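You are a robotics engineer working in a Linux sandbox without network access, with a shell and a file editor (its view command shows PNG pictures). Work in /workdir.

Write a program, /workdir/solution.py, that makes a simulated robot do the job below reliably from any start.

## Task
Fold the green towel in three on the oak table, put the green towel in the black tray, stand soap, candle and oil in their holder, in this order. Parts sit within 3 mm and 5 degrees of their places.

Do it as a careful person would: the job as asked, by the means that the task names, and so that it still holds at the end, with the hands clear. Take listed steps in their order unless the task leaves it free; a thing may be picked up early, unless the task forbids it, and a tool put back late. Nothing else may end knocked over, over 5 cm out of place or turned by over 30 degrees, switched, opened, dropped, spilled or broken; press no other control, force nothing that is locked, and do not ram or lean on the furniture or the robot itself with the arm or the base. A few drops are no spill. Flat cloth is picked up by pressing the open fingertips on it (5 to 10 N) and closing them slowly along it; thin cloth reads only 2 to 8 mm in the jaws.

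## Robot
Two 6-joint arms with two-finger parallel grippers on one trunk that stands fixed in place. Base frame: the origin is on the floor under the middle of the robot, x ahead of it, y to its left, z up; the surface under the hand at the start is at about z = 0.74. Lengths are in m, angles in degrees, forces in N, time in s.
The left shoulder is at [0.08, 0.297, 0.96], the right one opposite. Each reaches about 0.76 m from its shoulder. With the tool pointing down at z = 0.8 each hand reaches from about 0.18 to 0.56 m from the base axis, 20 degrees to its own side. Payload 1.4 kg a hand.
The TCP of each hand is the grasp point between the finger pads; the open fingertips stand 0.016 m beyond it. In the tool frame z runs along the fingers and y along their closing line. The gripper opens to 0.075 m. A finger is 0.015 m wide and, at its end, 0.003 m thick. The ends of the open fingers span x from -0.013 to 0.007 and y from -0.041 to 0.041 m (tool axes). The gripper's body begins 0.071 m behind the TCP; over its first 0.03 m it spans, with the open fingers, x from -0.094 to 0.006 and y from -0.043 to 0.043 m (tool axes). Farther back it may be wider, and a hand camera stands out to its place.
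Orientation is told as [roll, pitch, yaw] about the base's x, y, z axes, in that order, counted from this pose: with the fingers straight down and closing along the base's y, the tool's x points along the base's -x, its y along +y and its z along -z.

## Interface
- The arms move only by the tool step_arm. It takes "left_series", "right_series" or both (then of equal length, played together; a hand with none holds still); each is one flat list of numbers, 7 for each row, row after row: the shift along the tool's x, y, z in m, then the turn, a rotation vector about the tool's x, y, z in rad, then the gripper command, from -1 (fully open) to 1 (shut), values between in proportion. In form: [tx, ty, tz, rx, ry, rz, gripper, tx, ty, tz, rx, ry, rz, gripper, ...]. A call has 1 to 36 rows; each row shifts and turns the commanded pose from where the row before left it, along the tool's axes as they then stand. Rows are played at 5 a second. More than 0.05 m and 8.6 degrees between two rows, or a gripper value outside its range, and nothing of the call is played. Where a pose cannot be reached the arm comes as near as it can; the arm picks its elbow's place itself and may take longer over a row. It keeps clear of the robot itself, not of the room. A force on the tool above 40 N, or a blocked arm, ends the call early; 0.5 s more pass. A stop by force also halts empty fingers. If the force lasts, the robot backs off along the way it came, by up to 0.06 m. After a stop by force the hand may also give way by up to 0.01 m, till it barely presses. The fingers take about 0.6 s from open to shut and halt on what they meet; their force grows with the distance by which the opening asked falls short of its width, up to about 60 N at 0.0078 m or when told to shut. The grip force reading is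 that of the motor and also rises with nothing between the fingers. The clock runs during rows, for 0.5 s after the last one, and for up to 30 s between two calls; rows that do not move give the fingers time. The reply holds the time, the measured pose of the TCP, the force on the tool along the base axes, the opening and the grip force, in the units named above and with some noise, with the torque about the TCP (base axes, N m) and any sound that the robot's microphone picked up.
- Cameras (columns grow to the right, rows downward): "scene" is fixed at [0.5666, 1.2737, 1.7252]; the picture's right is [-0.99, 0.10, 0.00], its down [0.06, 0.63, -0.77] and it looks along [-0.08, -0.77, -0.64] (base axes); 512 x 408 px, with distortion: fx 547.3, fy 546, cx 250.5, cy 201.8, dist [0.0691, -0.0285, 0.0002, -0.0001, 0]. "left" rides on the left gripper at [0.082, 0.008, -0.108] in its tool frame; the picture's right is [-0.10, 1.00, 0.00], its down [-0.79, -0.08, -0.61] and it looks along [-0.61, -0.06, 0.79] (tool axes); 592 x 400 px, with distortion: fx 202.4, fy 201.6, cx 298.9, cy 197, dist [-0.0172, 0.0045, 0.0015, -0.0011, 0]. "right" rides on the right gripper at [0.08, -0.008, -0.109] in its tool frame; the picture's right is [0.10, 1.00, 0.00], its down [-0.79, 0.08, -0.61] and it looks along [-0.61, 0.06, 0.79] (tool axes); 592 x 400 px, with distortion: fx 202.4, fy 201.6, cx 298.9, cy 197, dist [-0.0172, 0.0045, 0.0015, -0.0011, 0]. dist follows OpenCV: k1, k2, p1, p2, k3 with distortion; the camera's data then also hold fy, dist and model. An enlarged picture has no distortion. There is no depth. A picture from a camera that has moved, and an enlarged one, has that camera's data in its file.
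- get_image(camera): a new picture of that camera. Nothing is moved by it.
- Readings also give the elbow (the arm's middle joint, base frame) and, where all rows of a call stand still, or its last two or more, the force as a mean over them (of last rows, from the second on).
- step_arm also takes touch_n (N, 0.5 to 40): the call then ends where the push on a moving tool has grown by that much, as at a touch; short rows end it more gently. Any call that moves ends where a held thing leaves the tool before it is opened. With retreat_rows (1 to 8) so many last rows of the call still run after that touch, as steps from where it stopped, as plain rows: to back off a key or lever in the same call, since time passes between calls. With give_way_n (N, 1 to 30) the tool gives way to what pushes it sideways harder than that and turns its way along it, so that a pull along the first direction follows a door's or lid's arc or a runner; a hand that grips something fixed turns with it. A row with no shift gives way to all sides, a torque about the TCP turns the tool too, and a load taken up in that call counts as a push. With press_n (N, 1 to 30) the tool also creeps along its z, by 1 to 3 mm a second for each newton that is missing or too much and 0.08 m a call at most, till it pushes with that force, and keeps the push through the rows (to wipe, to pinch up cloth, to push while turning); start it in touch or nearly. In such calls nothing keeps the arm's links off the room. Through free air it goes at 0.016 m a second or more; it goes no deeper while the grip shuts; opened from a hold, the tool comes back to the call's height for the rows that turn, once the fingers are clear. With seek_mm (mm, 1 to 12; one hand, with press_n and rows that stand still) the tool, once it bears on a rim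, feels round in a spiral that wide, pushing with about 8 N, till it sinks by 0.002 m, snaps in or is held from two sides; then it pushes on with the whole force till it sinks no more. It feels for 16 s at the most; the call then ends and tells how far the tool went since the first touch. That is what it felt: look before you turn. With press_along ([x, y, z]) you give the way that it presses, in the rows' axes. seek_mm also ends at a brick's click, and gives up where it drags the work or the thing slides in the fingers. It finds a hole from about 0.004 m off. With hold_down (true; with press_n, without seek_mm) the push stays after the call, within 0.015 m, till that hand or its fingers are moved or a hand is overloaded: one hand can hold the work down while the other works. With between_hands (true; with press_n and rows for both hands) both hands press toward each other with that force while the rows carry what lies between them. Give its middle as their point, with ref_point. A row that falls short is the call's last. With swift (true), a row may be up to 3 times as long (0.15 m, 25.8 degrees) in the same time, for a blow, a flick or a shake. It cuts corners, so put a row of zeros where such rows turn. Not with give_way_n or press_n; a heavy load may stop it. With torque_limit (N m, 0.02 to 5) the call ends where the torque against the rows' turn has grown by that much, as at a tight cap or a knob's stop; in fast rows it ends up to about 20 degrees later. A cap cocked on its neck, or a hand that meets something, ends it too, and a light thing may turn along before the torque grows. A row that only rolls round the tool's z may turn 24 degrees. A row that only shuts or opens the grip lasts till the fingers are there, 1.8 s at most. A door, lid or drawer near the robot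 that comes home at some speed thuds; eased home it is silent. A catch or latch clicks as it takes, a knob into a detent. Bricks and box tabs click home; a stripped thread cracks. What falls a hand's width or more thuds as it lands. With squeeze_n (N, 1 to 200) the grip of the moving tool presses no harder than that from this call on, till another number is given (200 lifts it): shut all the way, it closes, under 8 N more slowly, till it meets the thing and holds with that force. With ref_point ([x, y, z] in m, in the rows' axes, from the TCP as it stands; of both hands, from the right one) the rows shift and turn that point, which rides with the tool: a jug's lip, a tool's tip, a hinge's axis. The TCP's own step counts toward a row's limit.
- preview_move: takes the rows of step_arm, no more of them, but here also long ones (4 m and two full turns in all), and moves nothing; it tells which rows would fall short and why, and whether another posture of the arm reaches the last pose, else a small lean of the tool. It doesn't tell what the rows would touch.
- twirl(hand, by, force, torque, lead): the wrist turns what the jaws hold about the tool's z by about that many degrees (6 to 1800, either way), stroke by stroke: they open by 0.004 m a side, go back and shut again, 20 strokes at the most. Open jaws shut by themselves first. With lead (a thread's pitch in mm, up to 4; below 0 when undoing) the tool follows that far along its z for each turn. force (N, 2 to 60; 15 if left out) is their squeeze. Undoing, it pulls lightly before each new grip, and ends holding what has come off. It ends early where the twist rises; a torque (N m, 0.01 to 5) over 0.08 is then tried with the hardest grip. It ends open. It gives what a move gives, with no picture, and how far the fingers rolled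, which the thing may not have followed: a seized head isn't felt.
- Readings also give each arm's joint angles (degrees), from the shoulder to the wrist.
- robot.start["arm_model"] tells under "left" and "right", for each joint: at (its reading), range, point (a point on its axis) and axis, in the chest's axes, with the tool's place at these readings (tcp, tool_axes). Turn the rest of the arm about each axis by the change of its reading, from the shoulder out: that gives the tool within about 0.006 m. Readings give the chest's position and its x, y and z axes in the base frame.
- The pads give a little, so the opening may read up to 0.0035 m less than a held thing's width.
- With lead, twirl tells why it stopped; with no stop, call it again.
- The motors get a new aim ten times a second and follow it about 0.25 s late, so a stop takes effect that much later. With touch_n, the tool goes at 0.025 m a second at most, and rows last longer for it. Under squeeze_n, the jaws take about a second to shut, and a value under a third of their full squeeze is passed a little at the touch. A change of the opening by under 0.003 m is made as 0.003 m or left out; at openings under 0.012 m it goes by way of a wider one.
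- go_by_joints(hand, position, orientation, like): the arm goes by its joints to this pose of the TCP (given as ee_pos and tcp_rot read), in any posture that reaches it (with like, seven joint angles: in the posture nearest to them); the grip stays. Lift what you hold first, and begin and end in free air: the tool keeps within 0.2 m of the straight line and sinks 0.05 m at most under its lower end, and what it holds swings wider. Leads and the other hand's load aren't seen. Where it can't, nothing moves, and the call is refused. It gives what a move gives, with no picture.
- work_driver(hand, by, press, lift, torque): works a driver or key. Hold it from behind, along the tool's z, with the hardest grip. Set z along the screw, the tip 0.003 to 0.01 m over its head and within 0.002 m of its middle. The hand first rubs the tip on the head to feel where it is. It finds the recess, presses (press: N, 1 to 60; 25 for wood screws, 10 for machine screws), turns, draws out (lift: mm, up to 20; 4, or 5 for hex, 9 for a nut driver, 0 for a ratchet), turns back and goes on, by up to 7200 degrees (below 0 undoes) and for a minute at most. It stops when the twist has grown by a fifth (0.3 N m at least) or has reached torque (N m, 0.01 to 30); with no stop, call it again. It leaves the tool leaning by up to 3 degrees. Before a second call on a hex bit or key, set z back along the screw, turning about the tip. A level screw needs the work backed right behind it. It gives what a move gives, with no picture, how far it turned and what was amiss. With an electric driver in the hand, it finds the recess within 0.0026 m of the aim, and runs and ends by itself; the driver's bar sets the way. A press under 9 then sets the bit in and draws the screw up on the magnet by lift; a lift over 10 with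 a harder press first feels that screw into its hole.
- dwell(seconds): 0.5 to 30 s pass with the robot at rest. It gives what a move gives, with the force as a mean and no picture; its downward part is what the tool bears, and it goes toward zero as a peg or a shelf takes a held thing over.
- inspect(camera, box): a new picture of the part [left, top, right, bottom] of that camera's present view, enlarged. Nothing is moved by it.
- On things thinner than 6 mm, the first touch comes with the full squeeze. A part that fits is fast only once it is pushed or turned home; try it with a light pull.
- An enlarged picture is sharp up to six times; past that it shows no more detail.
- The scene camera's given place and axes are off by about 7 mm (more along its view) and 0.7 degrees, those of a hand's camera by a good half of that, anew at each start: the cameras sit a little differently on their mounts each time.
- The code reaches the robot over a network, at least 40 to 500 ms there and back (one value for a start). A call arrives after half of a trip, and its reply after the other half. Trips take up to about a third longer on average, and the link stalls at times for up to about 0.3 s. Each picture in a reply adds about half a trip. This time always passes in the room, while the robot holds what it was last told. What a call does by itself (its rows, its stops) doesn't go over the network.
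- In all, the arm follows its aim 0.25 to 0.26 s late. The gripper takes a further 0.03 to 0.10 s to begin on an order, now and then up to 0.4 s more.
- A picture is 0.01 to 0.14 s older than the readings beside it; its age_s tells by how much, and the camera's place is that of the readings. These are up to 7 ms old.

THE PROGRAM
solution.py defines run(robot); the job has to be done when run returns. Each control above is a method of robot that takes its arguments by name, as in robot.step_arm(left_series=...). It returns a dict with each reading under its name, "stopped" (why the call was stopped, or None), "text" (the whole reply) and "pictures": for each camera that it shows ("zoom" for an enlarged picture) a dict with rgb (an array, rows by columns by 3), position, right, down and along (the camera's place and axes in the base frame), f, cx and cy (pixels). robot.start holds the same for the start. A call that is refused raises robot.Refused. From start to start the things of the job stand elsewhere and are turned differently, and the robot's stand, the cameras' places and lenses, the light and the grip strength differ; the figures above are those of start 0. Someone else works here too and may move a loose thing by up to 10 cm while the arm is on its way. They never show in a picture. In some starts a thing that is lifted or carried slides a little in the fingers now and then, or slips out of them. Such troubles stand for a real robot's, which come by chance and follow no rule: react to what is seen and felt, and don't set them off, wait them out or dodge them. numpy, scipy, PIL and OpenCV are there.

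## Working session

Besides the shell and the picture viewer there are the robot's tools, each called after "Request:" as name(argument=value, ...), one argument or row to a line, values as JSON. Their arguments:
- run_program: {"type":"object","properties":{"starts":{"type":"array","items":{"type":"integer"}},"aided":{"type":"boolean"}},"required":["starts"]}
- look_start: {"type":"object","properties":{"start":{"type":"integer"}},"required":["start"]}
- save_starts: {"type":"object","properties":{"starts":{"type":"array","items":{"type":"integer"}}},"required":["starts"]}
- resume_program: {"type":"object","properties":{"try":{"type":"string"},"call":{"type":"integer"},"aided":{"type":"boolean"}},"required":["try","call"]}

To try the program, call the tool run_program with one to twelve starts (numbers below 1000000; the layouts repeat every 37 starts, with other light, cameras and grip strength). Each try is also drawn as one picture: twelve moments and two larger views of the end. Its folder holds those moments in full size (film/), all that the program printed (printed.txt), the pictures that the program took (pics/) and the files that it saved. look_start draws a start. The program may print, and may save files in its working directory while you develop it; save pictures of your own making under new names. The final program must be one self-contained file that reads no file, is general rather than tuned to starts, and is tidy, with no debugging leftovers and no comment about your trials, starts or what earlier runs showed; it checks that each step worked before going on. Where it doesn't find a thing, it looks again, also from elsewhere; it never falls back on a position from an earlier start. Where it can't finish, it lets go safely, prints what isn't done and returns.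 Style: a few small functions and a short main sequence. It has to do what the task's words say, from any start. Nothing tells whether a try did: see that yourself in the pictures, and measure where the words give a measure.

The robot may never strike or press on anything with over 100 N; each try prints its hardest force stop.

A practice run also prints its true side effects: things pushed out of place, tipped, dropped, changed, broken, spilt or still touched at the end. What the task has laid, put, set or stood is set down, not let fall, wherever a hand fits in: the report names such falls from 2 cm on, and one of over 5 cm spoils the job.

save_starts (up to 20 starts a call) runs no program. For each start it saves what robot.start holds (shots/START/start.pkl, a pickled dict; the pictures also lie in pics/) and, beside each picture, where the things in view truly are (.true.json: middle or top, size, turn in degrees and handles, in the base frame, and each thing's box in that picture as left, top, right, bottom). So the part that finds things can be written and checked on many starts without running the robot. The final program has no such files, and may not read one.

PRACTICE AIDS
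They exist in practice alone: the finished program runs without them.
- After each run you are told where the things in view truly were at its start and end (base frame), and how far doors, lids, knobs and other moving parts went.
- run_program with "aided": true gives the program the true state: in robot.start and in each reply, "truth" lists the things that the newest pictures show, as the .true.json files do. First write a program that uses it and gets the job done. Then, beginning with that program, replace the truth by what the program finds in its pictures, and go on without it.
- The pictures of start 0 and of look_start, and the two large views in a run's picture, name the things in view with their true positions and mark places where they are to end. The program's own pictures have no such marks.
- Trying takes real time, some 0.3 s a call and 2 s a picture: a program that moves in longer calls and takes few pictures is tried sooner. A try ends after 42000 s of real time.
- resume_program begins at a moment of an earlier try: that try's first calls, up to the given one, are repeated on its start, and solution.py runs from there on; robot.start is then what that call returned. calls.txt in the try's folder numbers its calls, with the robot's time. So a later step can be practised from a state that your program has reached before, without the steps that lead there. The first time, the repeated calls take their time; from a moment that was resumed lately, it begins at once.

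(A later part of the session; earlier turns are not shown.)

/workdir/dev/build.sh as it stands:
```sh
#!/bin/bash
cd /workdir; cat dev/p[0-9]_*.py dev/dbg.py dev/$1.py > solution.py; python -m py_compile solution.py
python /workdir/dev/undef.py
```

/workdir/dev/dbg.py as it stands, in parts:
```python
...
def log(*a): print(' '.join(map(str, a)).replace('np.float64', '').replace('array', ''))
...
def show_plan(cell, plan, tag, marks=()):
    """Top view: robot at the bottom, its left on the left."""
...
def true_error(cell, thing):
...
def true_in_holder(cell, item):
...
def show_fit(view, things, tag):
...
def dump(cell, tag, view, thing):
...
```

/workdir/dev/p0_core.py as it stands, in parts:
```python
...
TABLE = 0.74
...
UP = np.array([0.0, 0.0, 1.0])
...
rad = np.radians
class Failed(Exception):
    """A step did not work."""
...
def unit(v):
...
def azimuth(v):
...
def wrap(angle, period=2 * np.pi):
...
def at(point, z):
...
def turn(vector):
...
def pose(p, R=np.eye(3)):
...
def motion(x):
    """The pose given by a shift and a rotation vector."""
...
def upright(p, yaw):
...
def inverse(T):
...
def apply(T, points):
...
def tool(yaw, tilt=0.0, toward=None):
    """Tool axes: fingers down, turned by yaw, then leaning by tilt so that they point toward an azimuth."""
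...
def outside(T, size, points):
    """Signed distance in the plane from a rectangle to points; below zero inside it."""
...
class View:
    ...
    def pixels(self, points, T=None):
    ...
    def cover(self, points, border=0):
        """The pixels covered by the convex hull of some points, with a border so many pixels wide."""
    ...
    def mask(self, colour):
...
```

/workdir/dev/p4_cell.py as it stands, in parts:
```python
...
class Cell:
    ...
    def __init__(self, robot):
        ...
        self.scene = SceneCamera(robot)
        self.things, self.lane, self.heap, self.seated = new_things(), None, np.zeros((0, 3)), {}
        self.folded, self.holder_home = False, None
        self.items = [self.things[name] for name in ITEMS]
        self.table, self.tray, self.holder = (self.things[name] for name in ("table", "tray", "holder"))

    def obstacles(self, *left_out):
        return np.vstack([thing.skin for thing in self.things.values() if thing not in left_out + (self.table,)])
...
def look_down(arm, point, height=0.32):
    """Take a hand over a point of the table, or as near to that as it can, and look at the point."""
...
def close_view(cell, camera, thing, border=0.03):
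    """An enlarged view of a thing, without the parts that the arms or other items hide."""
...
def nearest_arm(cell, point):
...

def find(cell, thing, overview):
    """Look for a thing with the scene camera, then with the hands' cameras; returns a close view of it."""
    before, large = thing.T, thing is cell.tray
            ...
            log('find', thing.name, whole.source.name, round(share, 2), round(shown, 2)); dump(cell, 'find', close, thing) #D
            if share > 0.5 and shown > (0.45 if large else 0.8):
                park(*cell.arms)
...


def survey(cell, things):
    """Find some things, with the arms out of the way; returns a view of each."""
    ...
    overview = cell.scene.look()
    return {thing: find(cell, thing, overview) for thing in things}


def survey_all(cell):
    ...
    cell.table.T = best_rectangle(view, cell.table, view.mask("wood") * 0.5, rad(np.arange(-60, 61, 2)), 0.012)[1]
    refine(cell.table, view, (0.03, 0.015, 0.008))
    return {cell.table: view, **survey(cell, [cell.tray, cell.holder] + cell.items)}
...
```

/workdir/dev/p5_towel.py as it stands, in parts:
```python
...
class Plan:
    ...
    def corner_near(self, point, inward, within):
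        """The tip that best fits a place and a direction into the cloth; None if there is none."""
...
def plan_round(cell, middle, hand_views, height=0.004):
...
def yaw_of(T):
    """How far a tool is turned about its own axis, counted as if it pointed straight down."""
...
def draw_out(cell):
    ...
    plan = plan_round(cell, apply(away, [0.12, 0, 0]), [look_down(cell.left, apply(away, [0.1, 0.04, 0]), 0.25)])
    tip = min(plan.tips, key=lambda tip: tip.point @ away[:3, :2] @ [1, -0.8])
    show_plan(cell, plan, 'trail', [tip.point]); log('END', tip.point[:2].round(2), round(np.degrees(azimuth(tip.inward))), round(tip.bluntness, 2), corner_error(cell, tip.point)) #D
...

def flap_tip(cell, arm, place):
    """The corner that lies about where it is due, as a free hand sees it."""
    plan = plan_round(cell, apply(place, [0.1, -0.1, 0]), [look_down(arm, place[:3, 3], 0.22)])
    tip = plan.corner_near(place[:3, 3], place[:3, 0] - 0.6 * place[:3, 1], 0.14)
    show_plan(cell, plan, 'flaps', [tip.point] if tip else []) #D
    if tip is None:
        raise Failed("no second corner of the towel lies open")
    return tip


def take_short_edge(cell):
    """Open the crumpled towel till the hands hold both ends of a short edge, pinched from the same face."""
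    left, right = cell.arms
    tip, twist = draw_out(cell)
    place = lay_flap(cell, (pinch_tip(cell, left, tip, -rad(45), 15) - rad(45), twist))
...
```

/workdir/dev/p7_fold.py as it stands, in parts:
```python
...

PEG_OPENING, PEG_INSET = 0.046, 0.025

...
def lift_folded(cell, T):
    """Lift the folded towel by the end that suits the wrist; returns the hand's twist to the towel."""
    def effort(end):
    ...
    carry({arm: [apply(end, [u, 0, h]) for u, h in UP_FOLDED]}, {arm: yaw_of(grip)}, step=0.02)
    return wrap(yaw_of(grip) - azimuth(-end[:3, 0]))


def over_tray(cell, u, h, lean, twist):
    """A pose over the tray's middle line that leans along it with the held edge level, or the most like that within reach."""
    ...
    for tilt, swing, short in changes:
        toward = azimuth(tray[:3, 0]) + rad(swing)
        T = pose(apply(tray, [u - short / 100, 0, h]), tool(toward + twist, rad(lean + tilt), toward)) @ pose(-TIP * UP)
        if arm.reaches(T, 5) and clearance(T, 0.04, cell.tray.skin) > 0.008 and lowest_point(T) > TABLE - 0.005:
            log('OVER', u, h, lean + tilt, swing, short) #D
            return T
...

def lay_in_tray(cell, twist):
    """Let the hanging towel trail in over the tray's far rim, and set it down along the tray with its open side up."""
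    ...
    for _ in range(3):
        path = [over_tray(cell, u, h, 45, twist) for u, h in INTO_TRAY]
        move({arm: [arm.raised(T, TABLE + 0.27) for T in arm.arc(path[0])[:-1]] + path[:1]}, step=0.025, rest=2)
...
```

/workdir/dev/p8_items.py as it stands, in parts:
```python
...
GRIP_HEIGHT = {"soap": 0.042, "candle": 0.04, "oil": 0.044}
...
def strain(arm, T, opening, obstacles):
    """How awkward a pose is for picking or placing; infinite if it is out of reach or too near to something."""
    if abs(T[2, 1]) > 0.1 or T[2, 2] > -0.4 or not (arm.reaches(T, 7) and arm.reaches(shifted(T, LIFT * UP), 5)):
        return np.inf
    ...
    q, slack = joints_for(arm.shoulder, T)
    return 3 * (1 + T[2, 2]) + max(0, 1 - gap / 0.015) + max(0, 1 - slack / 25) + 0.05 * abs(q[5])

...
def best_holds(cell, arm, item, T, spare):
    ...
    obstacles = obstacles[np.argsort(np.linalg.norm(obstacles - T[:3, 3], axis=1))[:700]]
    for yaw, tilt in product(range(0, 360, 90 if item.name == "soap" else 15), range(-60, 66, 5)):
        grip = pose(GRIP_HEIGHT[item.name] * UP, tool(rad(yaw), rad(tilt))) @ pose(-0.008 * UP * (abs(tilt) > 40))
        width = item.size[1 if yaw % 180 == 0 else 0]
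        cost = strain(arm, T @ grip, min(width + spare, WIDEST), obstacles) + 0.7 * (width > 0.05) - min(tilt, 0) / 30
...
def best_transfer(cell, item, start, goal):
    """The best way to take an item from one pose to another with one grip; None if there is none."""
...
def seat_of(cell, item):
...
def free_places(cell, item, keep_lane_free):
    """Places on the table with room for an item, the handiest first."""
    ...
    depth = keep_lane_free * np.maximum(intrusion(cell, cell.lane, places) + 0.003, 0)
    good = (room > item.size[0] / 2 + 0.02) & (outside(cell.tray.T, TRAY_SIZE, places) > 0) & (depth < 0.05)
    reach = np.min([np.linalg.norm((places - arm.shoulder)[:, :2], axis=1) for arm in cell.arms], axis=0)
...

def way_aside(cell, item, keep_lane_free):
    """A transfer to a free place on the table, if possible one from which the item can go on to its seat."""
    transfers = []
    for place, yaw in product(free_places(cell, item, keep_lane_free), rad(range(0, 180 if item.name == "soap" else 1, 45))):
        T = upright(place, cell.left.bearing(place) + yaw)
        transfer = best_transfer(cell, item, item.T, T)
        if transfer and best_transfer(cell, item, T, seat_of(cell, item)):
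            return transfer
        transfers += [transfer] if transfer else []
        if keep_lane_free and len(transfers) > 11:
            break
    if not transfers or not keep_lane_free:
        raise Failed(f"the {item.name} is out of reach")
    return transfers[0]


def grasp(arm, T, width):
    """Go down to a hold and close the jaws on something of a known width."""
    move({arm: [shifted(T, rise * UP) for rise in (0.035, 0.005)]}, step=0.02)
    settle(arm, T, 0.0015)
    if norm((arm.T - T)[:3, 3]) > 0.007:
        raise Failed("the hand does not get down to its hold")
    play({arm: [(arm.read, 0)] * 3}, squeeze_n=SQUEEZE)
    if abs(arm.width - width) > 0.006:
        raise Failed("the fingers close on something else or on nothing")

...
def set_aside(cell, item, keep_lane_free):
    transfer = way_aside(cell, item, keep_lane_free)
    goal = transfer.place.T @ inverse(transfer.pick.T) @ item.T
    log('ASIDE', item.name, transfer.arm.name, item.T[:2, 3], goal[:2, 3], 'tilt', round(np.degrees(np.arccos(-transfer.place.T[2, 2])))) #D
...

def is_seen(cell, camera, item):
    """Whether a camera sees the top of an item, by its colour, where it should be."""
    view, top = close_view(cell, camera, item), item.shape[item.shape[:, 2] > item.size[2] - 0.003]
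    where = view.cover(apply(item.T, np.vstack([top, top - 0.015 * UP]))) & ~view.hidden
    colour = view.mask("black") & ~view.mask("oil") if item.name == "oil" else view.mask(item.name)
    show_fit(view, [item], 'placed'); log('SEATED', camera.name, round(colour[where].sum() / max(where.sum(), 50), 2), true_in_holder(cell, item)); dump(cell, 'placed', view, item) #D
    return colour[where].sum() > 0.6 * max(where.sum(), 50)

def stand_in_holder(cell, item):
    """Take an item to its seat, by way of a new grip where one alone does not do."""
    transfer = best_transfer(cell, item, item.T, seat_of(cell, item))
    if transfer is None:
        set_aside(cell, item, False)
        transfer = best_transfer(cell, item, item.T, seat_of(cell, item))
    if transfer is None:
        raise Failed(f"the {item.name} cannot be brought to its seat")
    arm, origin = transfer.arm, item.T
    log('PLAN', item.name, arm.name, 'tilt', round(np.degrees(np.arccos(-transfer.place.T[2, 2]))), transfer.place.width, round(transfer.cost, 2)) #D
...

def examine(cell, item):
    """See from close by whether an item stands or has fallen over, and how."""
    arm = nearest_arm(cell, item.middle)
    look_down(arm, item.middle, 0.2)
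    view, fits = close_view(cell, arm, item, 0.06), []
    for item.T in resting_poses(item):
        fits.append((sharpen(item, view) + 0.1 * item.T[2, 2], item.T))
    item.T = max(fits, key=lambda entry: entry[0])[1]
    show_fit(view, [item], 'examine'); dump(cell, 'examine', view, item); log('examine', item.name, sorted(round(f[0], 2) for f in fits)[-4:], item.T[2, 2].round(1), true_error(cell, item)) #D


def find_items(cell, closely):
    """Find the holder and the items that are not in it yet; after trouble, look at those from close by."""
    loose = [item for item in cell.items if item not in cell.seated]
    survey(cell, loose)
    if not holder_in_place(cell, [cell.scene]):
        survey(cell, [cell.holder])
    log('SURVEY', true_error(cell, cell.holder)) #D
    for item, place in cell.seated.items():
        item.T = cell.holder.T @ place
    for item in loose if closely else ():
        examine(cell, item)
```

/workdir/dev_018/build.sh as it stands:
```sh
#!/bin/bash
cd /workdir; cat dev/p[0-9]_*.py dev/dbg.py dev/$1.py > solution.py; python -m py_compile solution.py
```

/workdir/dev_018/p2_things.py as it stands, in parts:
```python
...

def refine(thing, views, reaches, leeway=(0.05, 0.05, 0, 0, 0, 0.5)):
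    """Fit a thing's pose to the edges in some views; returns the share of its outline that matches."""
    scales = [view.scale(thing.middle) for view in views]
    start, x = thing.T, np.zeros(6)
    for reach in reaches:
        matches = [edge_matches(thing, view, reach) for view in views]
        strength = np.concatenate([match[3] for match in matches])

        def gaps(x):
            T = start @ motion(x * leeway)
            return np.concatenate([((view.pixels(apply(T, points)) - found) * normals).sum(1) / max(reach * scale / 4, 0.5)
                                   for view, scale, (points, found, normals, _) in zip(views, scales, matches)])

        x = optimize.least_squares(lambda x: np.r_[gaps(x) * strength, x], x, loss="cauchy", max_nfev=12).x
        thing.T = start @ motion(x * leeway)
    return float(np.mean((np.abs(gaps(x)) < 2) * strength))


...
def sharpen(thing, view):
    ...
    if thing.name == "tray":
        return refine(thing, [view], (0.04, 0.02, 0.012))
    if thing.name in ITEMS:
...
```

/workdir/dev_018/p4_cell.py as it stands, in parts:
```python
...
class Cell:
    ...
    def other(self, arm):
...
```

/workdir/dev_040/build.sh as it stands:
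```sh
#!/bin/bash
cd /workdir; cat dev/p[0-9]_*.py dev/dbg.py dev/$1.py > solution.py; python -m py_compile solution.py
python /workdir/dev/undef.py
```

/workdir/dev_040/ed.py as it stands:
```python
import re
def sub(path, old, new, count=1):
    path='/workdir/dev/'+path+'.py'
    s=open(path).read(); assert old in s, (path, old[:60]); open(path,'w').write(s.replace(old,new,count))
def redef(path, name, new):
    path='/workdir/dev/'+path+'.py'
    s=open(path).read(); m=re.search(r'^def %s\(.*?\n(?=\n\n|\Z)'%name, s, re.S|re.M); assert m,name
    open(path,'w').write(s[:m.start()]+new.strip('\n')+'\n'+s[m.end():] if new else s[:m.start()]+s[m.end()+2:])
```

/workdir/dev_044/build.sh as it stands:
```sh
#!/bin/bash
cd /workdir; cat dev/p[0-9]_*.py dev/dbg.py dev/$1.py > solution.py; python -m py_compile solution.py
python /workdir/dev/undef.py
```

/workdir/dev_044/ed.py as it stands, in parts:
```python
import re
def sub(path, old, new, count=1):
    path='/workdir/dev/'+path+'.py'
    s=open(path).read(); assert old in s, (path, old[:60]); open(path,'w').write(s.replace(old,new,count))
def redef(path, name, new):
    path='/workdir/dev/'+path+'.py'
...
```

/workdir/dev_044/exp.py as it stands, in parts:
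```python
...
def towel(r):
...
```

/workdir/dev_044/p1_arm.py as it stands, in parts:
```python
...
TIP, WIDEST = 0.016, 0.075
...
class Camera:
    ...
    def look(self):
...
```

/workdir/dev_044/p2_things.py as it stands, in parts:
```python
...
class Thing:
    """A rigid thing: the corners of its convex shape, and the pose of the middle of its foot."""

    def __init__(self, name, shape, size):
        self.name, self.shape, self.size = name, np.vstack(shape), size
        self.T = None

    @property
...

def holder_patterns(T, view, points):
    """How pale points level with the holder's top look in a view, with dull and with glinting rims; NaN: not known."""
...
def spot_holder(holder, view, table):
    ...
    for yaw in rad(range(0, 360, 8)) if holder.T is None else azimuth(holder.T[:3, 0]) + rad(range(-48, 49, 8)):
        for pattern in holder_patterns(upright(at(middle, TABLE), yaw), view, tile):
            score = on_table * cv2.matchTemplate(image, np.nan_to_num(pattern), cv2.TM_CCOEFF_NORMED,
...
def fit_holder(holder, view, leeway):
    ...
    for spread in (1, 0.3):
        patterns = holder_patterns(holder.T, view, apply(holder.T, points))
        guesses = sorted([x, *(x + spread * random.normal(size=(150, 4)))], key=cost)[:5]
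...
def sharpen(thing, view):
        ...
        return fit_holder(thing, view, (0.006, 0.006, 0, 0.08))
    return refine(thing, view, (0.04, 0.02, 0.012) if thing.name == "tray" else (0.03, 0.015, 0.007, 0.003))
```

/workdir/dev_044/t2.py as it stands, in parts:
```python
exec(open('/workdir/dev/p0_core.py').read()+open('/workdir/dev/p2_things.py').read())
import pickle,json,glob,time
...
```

View /workdir/tmp/a.png

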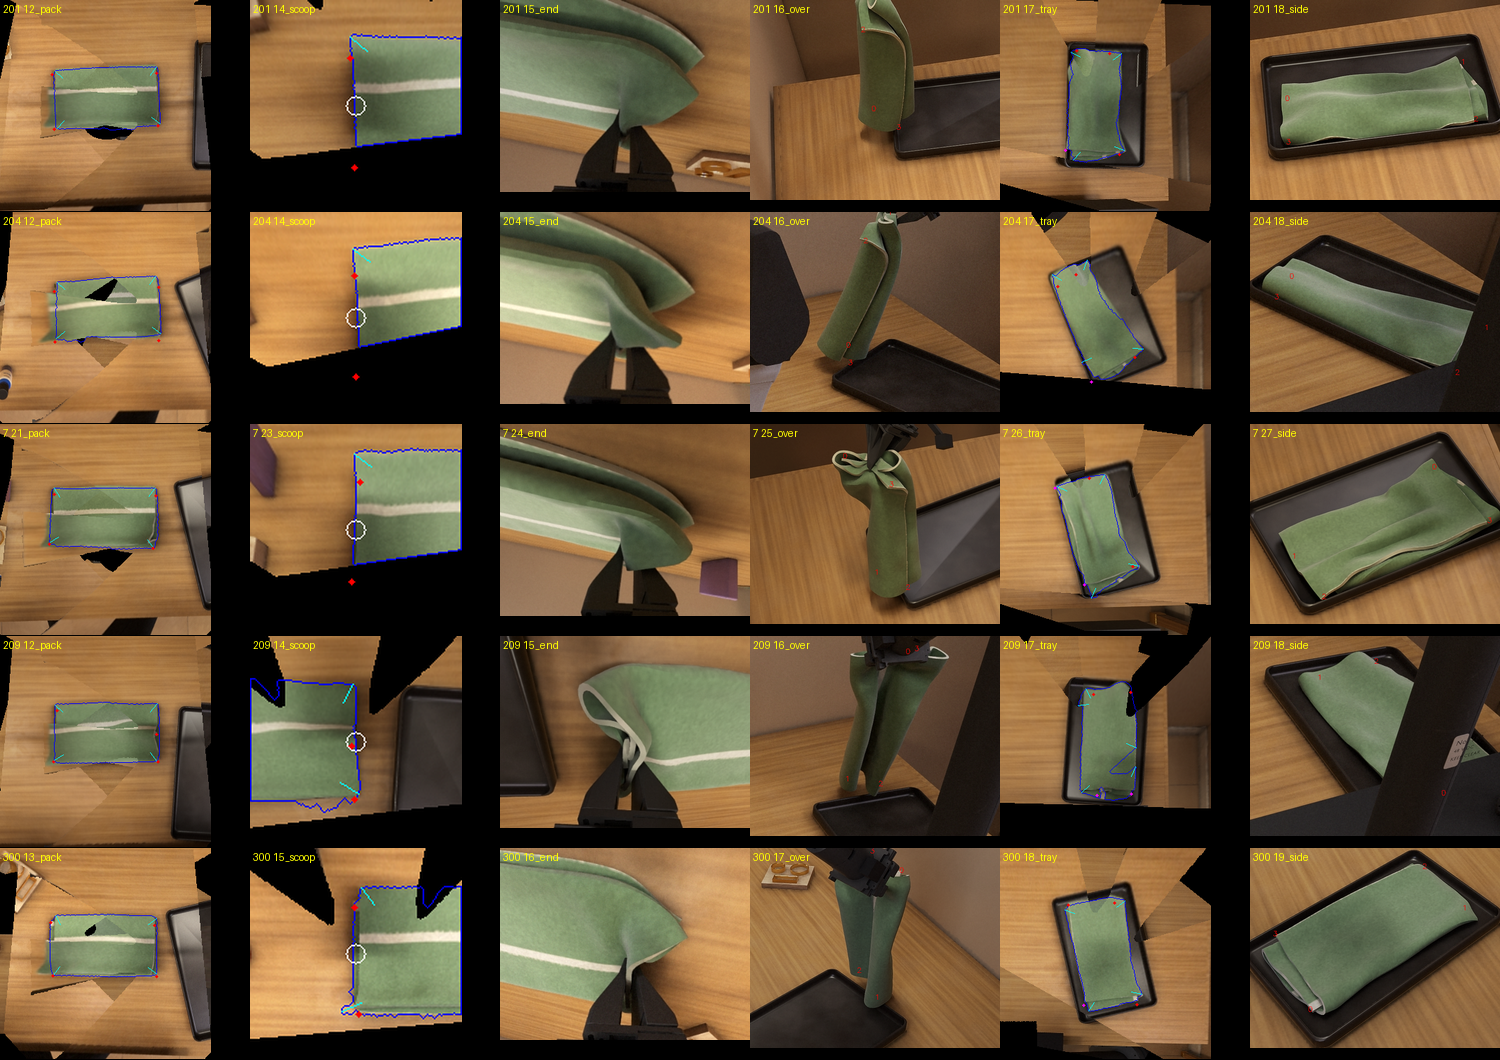

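```bash
cd /workdir/dev; grep -n 'refine(' p*.py | cut -c1-140; python - <<'EOF'
from ed import *
sub('p5_towel','away[:3, :2] @ [1, -0.8])','away[:3, :2] @ [1, -1.4] + 0.2 * tip.bluntness)')
redef('p5_towel','flap_tip','''
def flap_tip(cell, arm, place):
    """The corner that lies about where it is due, as a free hand sees it."""
    views = []
    for shift in ([0, 0, 0], [-0.02, 0.08, 0]):
        views.append(look_down(arm, apply(place, shift), 0.22))
        plan = plan_round(cell, apply(place, [0.1, -0.1, 0]), views)
        tip = plan.corner_near(place[:3, 3], place[:3, 0] - 0.6 * place[:3, 1], 0.14)
        show_plan(cell, plan, 'flaps', [tip.point] if tip else []) #D
        if tip is not None:
            return tip
        views.append(arm.other.look())
    raise Failed("no second corner of the towel lies open")
''')
sub('p7_fold',"returns the hand's twist to the towel.","returns the hand's axes, seen from that end.")
sub('p7_fold','''    return wrap(yaw_of(grip) - azimuth(-end[:3, 0]))
''','''    return inverse(end @ upright(0, np.pi))[:3, :3] @ grip[:3, :3]
''')
sub('p7_fold','def over_tray(cell, u, h, lean, twist):','def over_tray(cell, u, h, axes):')
sub('p7_fold','''        toward = azimuth(tray[:3, 0]) + rad(swing)
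        T = pose(apply(tray, [u - short / 100, 0, h]), tool(toward + twist, rad(lean + tilt), toward)) @ pose(-TIP * UP)
''','''        T = tray @ upright([u - short / 100, 0, h], rad(swing)) @ pose(0, turn([0, -rad(TRAY_LEAN + tilt), 0]) @ axes) @ pose(-TIP * UP)
''')
sub('p7_fold',"u, h, lean + tilt, swing","u, h, TRAY_LEAN + tilt, swing")
sub('p7_fold','PEG_OPENING, PEG_INSET = 0.046, 0.025','PEG_OPENING, PEG_INSET, TRAY_LEAN = 0.046, 0.025, 52')
sub('p7_fold','def lay_in_tray(cell, twist):','def lay_in_tray(cell, axes):')
sub('p7_fold','over_tray(cell, u, h, 45, twist)','over_tray(cell, u, h, axes)')

# holder with items in it
sub('p2_things','''        self.T = None
''','''        self.T, self.load = None, {}
''')
sub('p2_things','the corners of its convex shape, and the pose of the middle of its foot.','the corners of its convex shape, the pose of the middle of its foot, and what stands in it where.')
redef('p2_things','holder_patterns','''
def holder_patterns(holder, T, view, points):
    """How pale points level with the holder's top look in a view, with dull and with glinting rims; NaN: not known."""
    def gaps_along_sight(centre, size, height):
        return np.array([outside(pose([*centre, 0]), size, local + (eye - local) * z / (eye[2] - PLATE))
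                         for z in np.linspace(0, height, 6)])

    local, eye = apply(inverse(T), points), apply(inverse(T), view.T[:3, 3])
    gaps = gaps_along_sight((0, 0), HOLDER_SIZE, -PLATE)
    patterns = np.float32([np.where(gaps[0] < 0, 1, np.where(np.abs(gaps.min(0) - 0.007) < 0.007, 0.3, np.nan))] * 2)
    for name, (size, radius, height) in RIMS.items():
        gaps = gaps_along_sight(SEATS[name], size, height) - radius
        patterns[:, (gaps.min(0) < 0.001) & (gaps.max(0) > -0.001)] = 0
        patterns[1, np.abs(gaps[-1]) < 0.0015] = 1.7
    for item in holder.load:
        size, radius, _ = RIMS[item.name]
        patterns[:, gaps_along_sight(SEATS[item.name], size, item.size[2]).min(0) < radius + 0.001] = np.nan
    return patterns
''')
sub('p2_things','holder_patterns(upright(','holder_patterns(holder, upright(')
sub('p2_things','holder_patterns(holder.T,','holder_patterns(holder, holder.T,')
sub('p4_cell','self.things, self.lane, self.heap, self.seated = new_things(), None, np.zeros((0, 3)), {}','self.things, self.lane, self.heap = new_things(), None, np.zeros((0, 3))')
sub('p4_cell','''("table", "tray", "holder"))
''','''("table", "tray", "holder"))
        self.seated = self.holder.load
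''')

# fits in several views
redef('p2_things','refine','''
def refine(thing, views, reaches, leeway=(0.05, 0.05, 0, 0, 0, 0.5)):
    """Fit a thing's pose to the edges in some views, within a leeway; returns how much of its outline matches."""
    def gaps(x):
        T = frame @ motion(x * leeway) @ start
        return np.concatenate([((view.pixels(apply(T, points)) - found) * normals).sum(1) / max(reach * scale / 4, 0.5)
                               for view, scale, (points, found, normals, _) in zip(views, scales, matches)])

    frame, scales = pose(thing.middle), [view.scale(thing.middle) for view in views]
    start, x = inverse(frame) @ thing.T, np.zeros(6)
    for reach in reaches:
        matches = [edge_matches(thing, view, reach) for view in views]
        strength = np.concatenate([match[3] for match in matches])
        x = optimize.least_squares(lambda x: np.r_[gaps(x) * strength, x], x, loss="cauchy", max_nfev=12).x
        thing.T = frame @ motion(x * leeway) @ start
    return float(((np.abs(gaps(x)) < 2) * strength).sum() / max(len(strength), 15))
''')
sub('p2_things','return refine(thing, view, (0.04','return refine(thing, [view], (0.04')
sub('p4_cell','refine(cell.table, view,','refine(cell.table, [view],')
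redef('p2_things','resting_poses','''
def lying(item, place, yaw):
    """The pose in which an item lies on the table with its middle at a place and its top toward an azimuth."""
    return upright(at(place, TABLE), yaw + np.pi / 2) @ pose([0, item.size[2] / 2, item.size[1] / 2], turn([np.pi / 2, 0, 0]))


def stands(item):
    return item.T[2, 2] > 0.999 and abs(item.T[2, 3] - TABLE) < 0.001


def top_shows(item, view):
    """How much of the place where an item's top should be has its colour in a view."""
    top = item.shape[item.shape[:, 2] > item.size[2] - 0.003]
    where = view.cover(apply(item.T, np.vstack([top, top - 0.015 * UP]))) & ~view.hidden
    colour = view.mask("black") & ~view.mask("oil") if item.name == "oil" else view.mask(item.name)
    return colour[where].sum() / max(where.sum(), 50)


def fit_fallen(item, views, way):
    """Fit an item that may stand, have fallen over, most likely along some way, or lean on something."""
    middle, fits = item.middle, []
    poses = [upright(at(middle, TABLE), yaw) for yaw in rad(range(0, 180 if item.name == "soap" else 1, 30))]
    for item.T in poses + [lying(item, middle, yaw) for yaw in rad(range(0, 360, 30))]:
        for free in (0, 1):
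            share = refine(item, views, (0.03, 0.015, 0.008, 0.005), (0.05, 0.05, 0.02 * free, 0.5 * free, 0.5 * free, 0.5))
            fits.append((share - 0.12 * free + 0.3 * top_shows(item, views[0]) + 0.05 * item.T[:3, 2] @ (way + UP), item.T))
    item.T = max(fits, key=lambda entry: entry[0])[1]
    return max(fit[0] for fit in fits)
''')
redef('p8_items','is_seen','''
def is_seen(cell, camera, item):
    view = close_view(cell, camera, item)
    show_fit(view, [item], 'placed'); log('SEATED', camera.name, round(top_shows(item, view), 2), true_in_holder(cell, item)); dump(cell, 'placed', view, item) #D
    return top_shows(item, view) > 0.6
''')
redef('p8_items','examine','''
def examine(cell, item):
    """Find an item by its colour, and see from close by whether it stands or has fallen over, and how."""
    before = item.middle
    survey(cell, [item], 0)
    arm, views = nearest_arm(cell, item.middle), [close_view(cell, cell.scene, item, 0.06)]
    look_down(arm, item.middle, 0.2)
    views.insert(0, close_view(cell, arm, item, 0.06))
    fit = fit_fallen(item, views, unit(at(item.middle - before, 0)))
    [(show_fit(v, [item], 'examine'), dump(cell, 'examine', v, item)) for v in views]; log('examine', item.name, round(fit, 2), item.T[:3, 2].round(2), true_error(cell, item)) #D
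    if fit < 0.6:
        raise Failed(f"the {item.name} cannot be made out")
''')
redef('p8_items','find_items','''
def find_items(cell, closely):
    """Find the holder and the items that are not in it yet; after trouble, look at those from close by."""
    loose = [item for item in cell.items if item not in cell.seated]
    for item in loose if closely else ():
        examine(cell, item)
    survey(cell, ([] if closely else loose) + [cell.holder])
    log('SURVEY', true_error(cell, cell.holder)) #D
    for item, place in cell.seated.items():
        item.T = cell.holder.T @ place
''')
sub('p4_cell','def find(cell, thing, overview):','def find(cell, thing, overview, least):')
sub('p4_cell','returns a close view of it.','returns a close view that it matches well enough.')
sub('p4_cell','if share > 0.5 and shown','if share >= least and shown')
sub('p4_cell','def survey(cell, things):','def survey(cell, things, least=0.5):')
sub('p4_cell','find(cell, thing, overview) for','find(cell, thing, overview, least) for')

# standing up again
sub('p8_items','abs(T[2, 1]) > 0.1 or','abs(T[2, 1]) > 0.5 or')
sub('p8_items','return 3 * (1 + T[2, 2]) +','return 3 * (1 + T[2, 2] + abs(T[2, 1])) +')
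sub('p8_items','''range(-60, 66, 5)):
        grip = pose(GRIP_HEIGHT[item.name] * UP, tool(rad(yaw), rad(tilt))) @ pose(-0.008 * UP * (abs(tilt) > 40))
''','''range(-90, 140, 5)):
        back = (0.011 if item.name == "soap" else 0.008) * (abs(tilt) > 40)
        grip = pose(GRIP_HEIGHT[item.name] * UP, tool(rad(yaw), rad(tilt))) @ pose(-back * UP)
''')
redef('p8_items','way_aside','''
def way_aside(cell, item, keep_lane_free):
    """A transfer that stands an item on a free place, if possible one from which it can go on to its seat."""
    transfers = []
    for place, yaw in product(free_places(cell, item, keep_lane_free), rad(range(0, 180 if item.name == "soap" else 1, 45))):
        T = upright(place, cell.left.bearing(place) + yaw)
        transfer = best_transfer(cell, item, item.T, T)
        if transfer and best_transfer(cell, item, T, seat_of(cell, item)):
            return transfer
        transfers += [transfer] if transfer else []
        if keep_lane_free and len(transfers) > 11:
            break
    return transfers[0] if transfers else None


def way_round(cell, item):
    """A transfer that lays a fallen item down so that it can be stood up from there."""
    for place, arm, side in product(free_places(cell, item, False), cell.arms, (-1, 1)):
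        yaw = arm.bearing(place) + side * np.pi / 2
        if best_transfer(cell, item, lying(item, place, yaw), upright(place, yaw + np.pi / 2)):
            transfer = best_transfer(cell, item, item.T, lying(item, place, yaw))
            if transfer:
                return transfer
    return None
''')
sub('p8_items','''    transfer = way_aside(cell, item, keep_lane_free)
''','''    transfer = way_aside(cell, item, keep_lane_free) or not stands(item) and way_round(cell, item)
    if not transfer:
        raise Failed(f"the {item.name} is out of reach")
''')
sub('p8_items','''def stand_in_holder(cell, item):
    """Take an item to its seat, by way of a new grip where one alone does not do."""
    transfer = best_transfer(cell, item, item.T, seat_of(cell, item))
    if transfer is None:
        set_aside(cell, item, False)
        transfer = best_transfer(cell, item, item.T, seat_of(cell, item))
    if transfer is None:
        raise Failed(f"the {item.name} cannot be brought to its seat")
''','''def prepare_transfer(cell, item):
    """Set an item down elsewhere, if need be, till one grip takes it to its seat; returns that transfer."""
    for _ in range(4):
        transfer = stands(item) and best_transfer(cell, item, item.T, seat_of(cell, item))
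        if transfer:
            return transfer
        set_aside(cell, item, False)
    raise Failed(f"the {item.name} cannot be brought to its seat")


def stand_in_holder(cell, item):
    transfer = prepare_transfer(cell, item)
''')
sub('p8_items','(room > item.size[0] / 2 + 0.02)','(room > (item.size[0] / 2 + 0.02 if stands(item) else 0.07))')
EOF
grep -n 'holder_in_place' p*.py | cut -c1-120; ./build.sh x20
```

```text
p2_things.py:87:def refine(thing, view, reaches, leeway=(0.05, 0.05, 0, 0, 0, 0.5), frame=None):
p2_things.py:217:    return refine(thing, view, (0.04, 0.02, 0.012) if thing.name == "tray" else (0.03, 0.015, 0.007, 0.003))
p4_cell.py:139:    refine(cell.table, view, (0.03, 0.015, 0.008))
p8_items.py:158:def holder_in_place(cell, cameras):
p8_items.py:173:    if not holder_in_place(cell, (arm, cell.scene)):
```

```bash
cd /workdir; ls dev | head -100; wc -l dev/p*.py; cat dev/build.sh dev/final.sh; cat dev/x20.py dev/x22.py
```

```text
base.py
build.sh
calib_data.py
calib_fit.py
dbg.py
e1.py
ed.py
exp.py
final.sh
grid.py
hangs.py
lay.py
lg.sh
msheet.py
off.py
p0_core.py
p1_arm.py
p2_things.py
p3_calib.py
p4_cell.py
p5_towel.py
p6_lane.py
p7_fold.py
p8_items.py
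p9_main.py
pics.py
rows.py
sheet.py
show.py
stats.py
stats2.py
t1.py
t10.py
t11.py
t12.py
t13.py
t14.py
t15.py
t16.py
t17.py
t18.py
t19.py
t2.py
t20.py
t21.py
t22.py
t23.py
t24.py
t25.py
t26.py
t27.py
t28.py
t29.py
t3.py
t30.py
t31.py
t32.py
t33.py
t34.py
t4.py
t40.py
t41.py
t42.py
t43.py
t44.py
t45.py
t46.py
t47.py
t48.py
t49.py
t5.py
t6.py
t7.py
t8.py
t9.py
undef.py
x1.py
x10.py
x11.py
x12.py
x13.py
x14.py
x15.py
x16.py
x17.py
x18.py
x19.py
x2.py
x20.py
x21.py
x22.py
x3.py
x4.py
x5.py
x6.py
x7.py
x8.py
x9.py
   275 dev/p0_core.py
   281 dev/p1_arm.py
   243 dev/p2_things.py
   130 dev/p3_calib.py
   164 dev/p4_cell.py
   395 dev/p5_towel.py
    38 dev/p6_lane.py
   235 dev/p7_fold.py
   331 dev/p8_items.py
    67 dev/p9_main.py
    11 dev/pics.py
  2170 total
#!/bin/bash
cd /workdir; cat dev/p[0-9]_*.py dev/dbg.py dev/$1.py > solution.py; python -m py_compile solution.py
python /workdir/dev/undef.py
#!/bin/bash
cd /workdir; cat dev/p[0-9]_*.py | grep -v ' #D$' > solution.py; python -m py_compile solution.py
python /workdir/dev/undef.py; python -m pyflakes solution.py 2>/dev/null; wc solution.py
def experiment(robot):
    cell = quick_cell(robot)
    if persist(cell, clear_lane, 4):
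        persist(cell, do_towel, 4); save_state(cell, 'towel')
    cell.heap = cell.heap[:0]
    while len(cell.seated) < 3 and persist(cell, do_item, 5): pass
    park(*cell.arms); cell.scene.look()
    log('RESULT', [true_in_holder(cell, cell.things[n]) for n in ITEMS], pack_truth(cell), in_tray(cell))
def lay_down(cell, item):
    for place in free_places(cell, item, False):
        for k in (1, 4, 7, 10):
            start, item.T = item.T, upright(place, 0); goal = resting_poses(item)[-k]; item.T = start
            transfer = best_transfer(cell, item, item.T, goal)
            if transfer:
                log('LAY', item.name, place[:2], k); return set_on_table(cell, transfer.arm, item, pick(cell, item, transfer), goal)
    log('NOLAY', item.name)
def experiment(robot):
    cell = quick_cell(robot)
    plan = find_towel(cell)
    cell.lane, cell.heap = choose_lane(cell), plan.grid[::6, ::6][plan.mask[::6, ::6]] + 0.04 * UP
    if start_number(robot) not in (46, 62, 69):
        attempt(lay_down, cell, cell.items[start_number(robot) % 3]); set_jaws(cell.arms, WIDEST, squeeze_n=200); park(*cell.arms); save_state(cell, 'laid')
    while len(cell.seated) < 3 and persist(cell, do_item, 4): pass
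    park(*cell.arms); cell.scene.look()
    log('RESULT', [true_in_holder(cell, cell.things[n]) for n in ITEMS])
```

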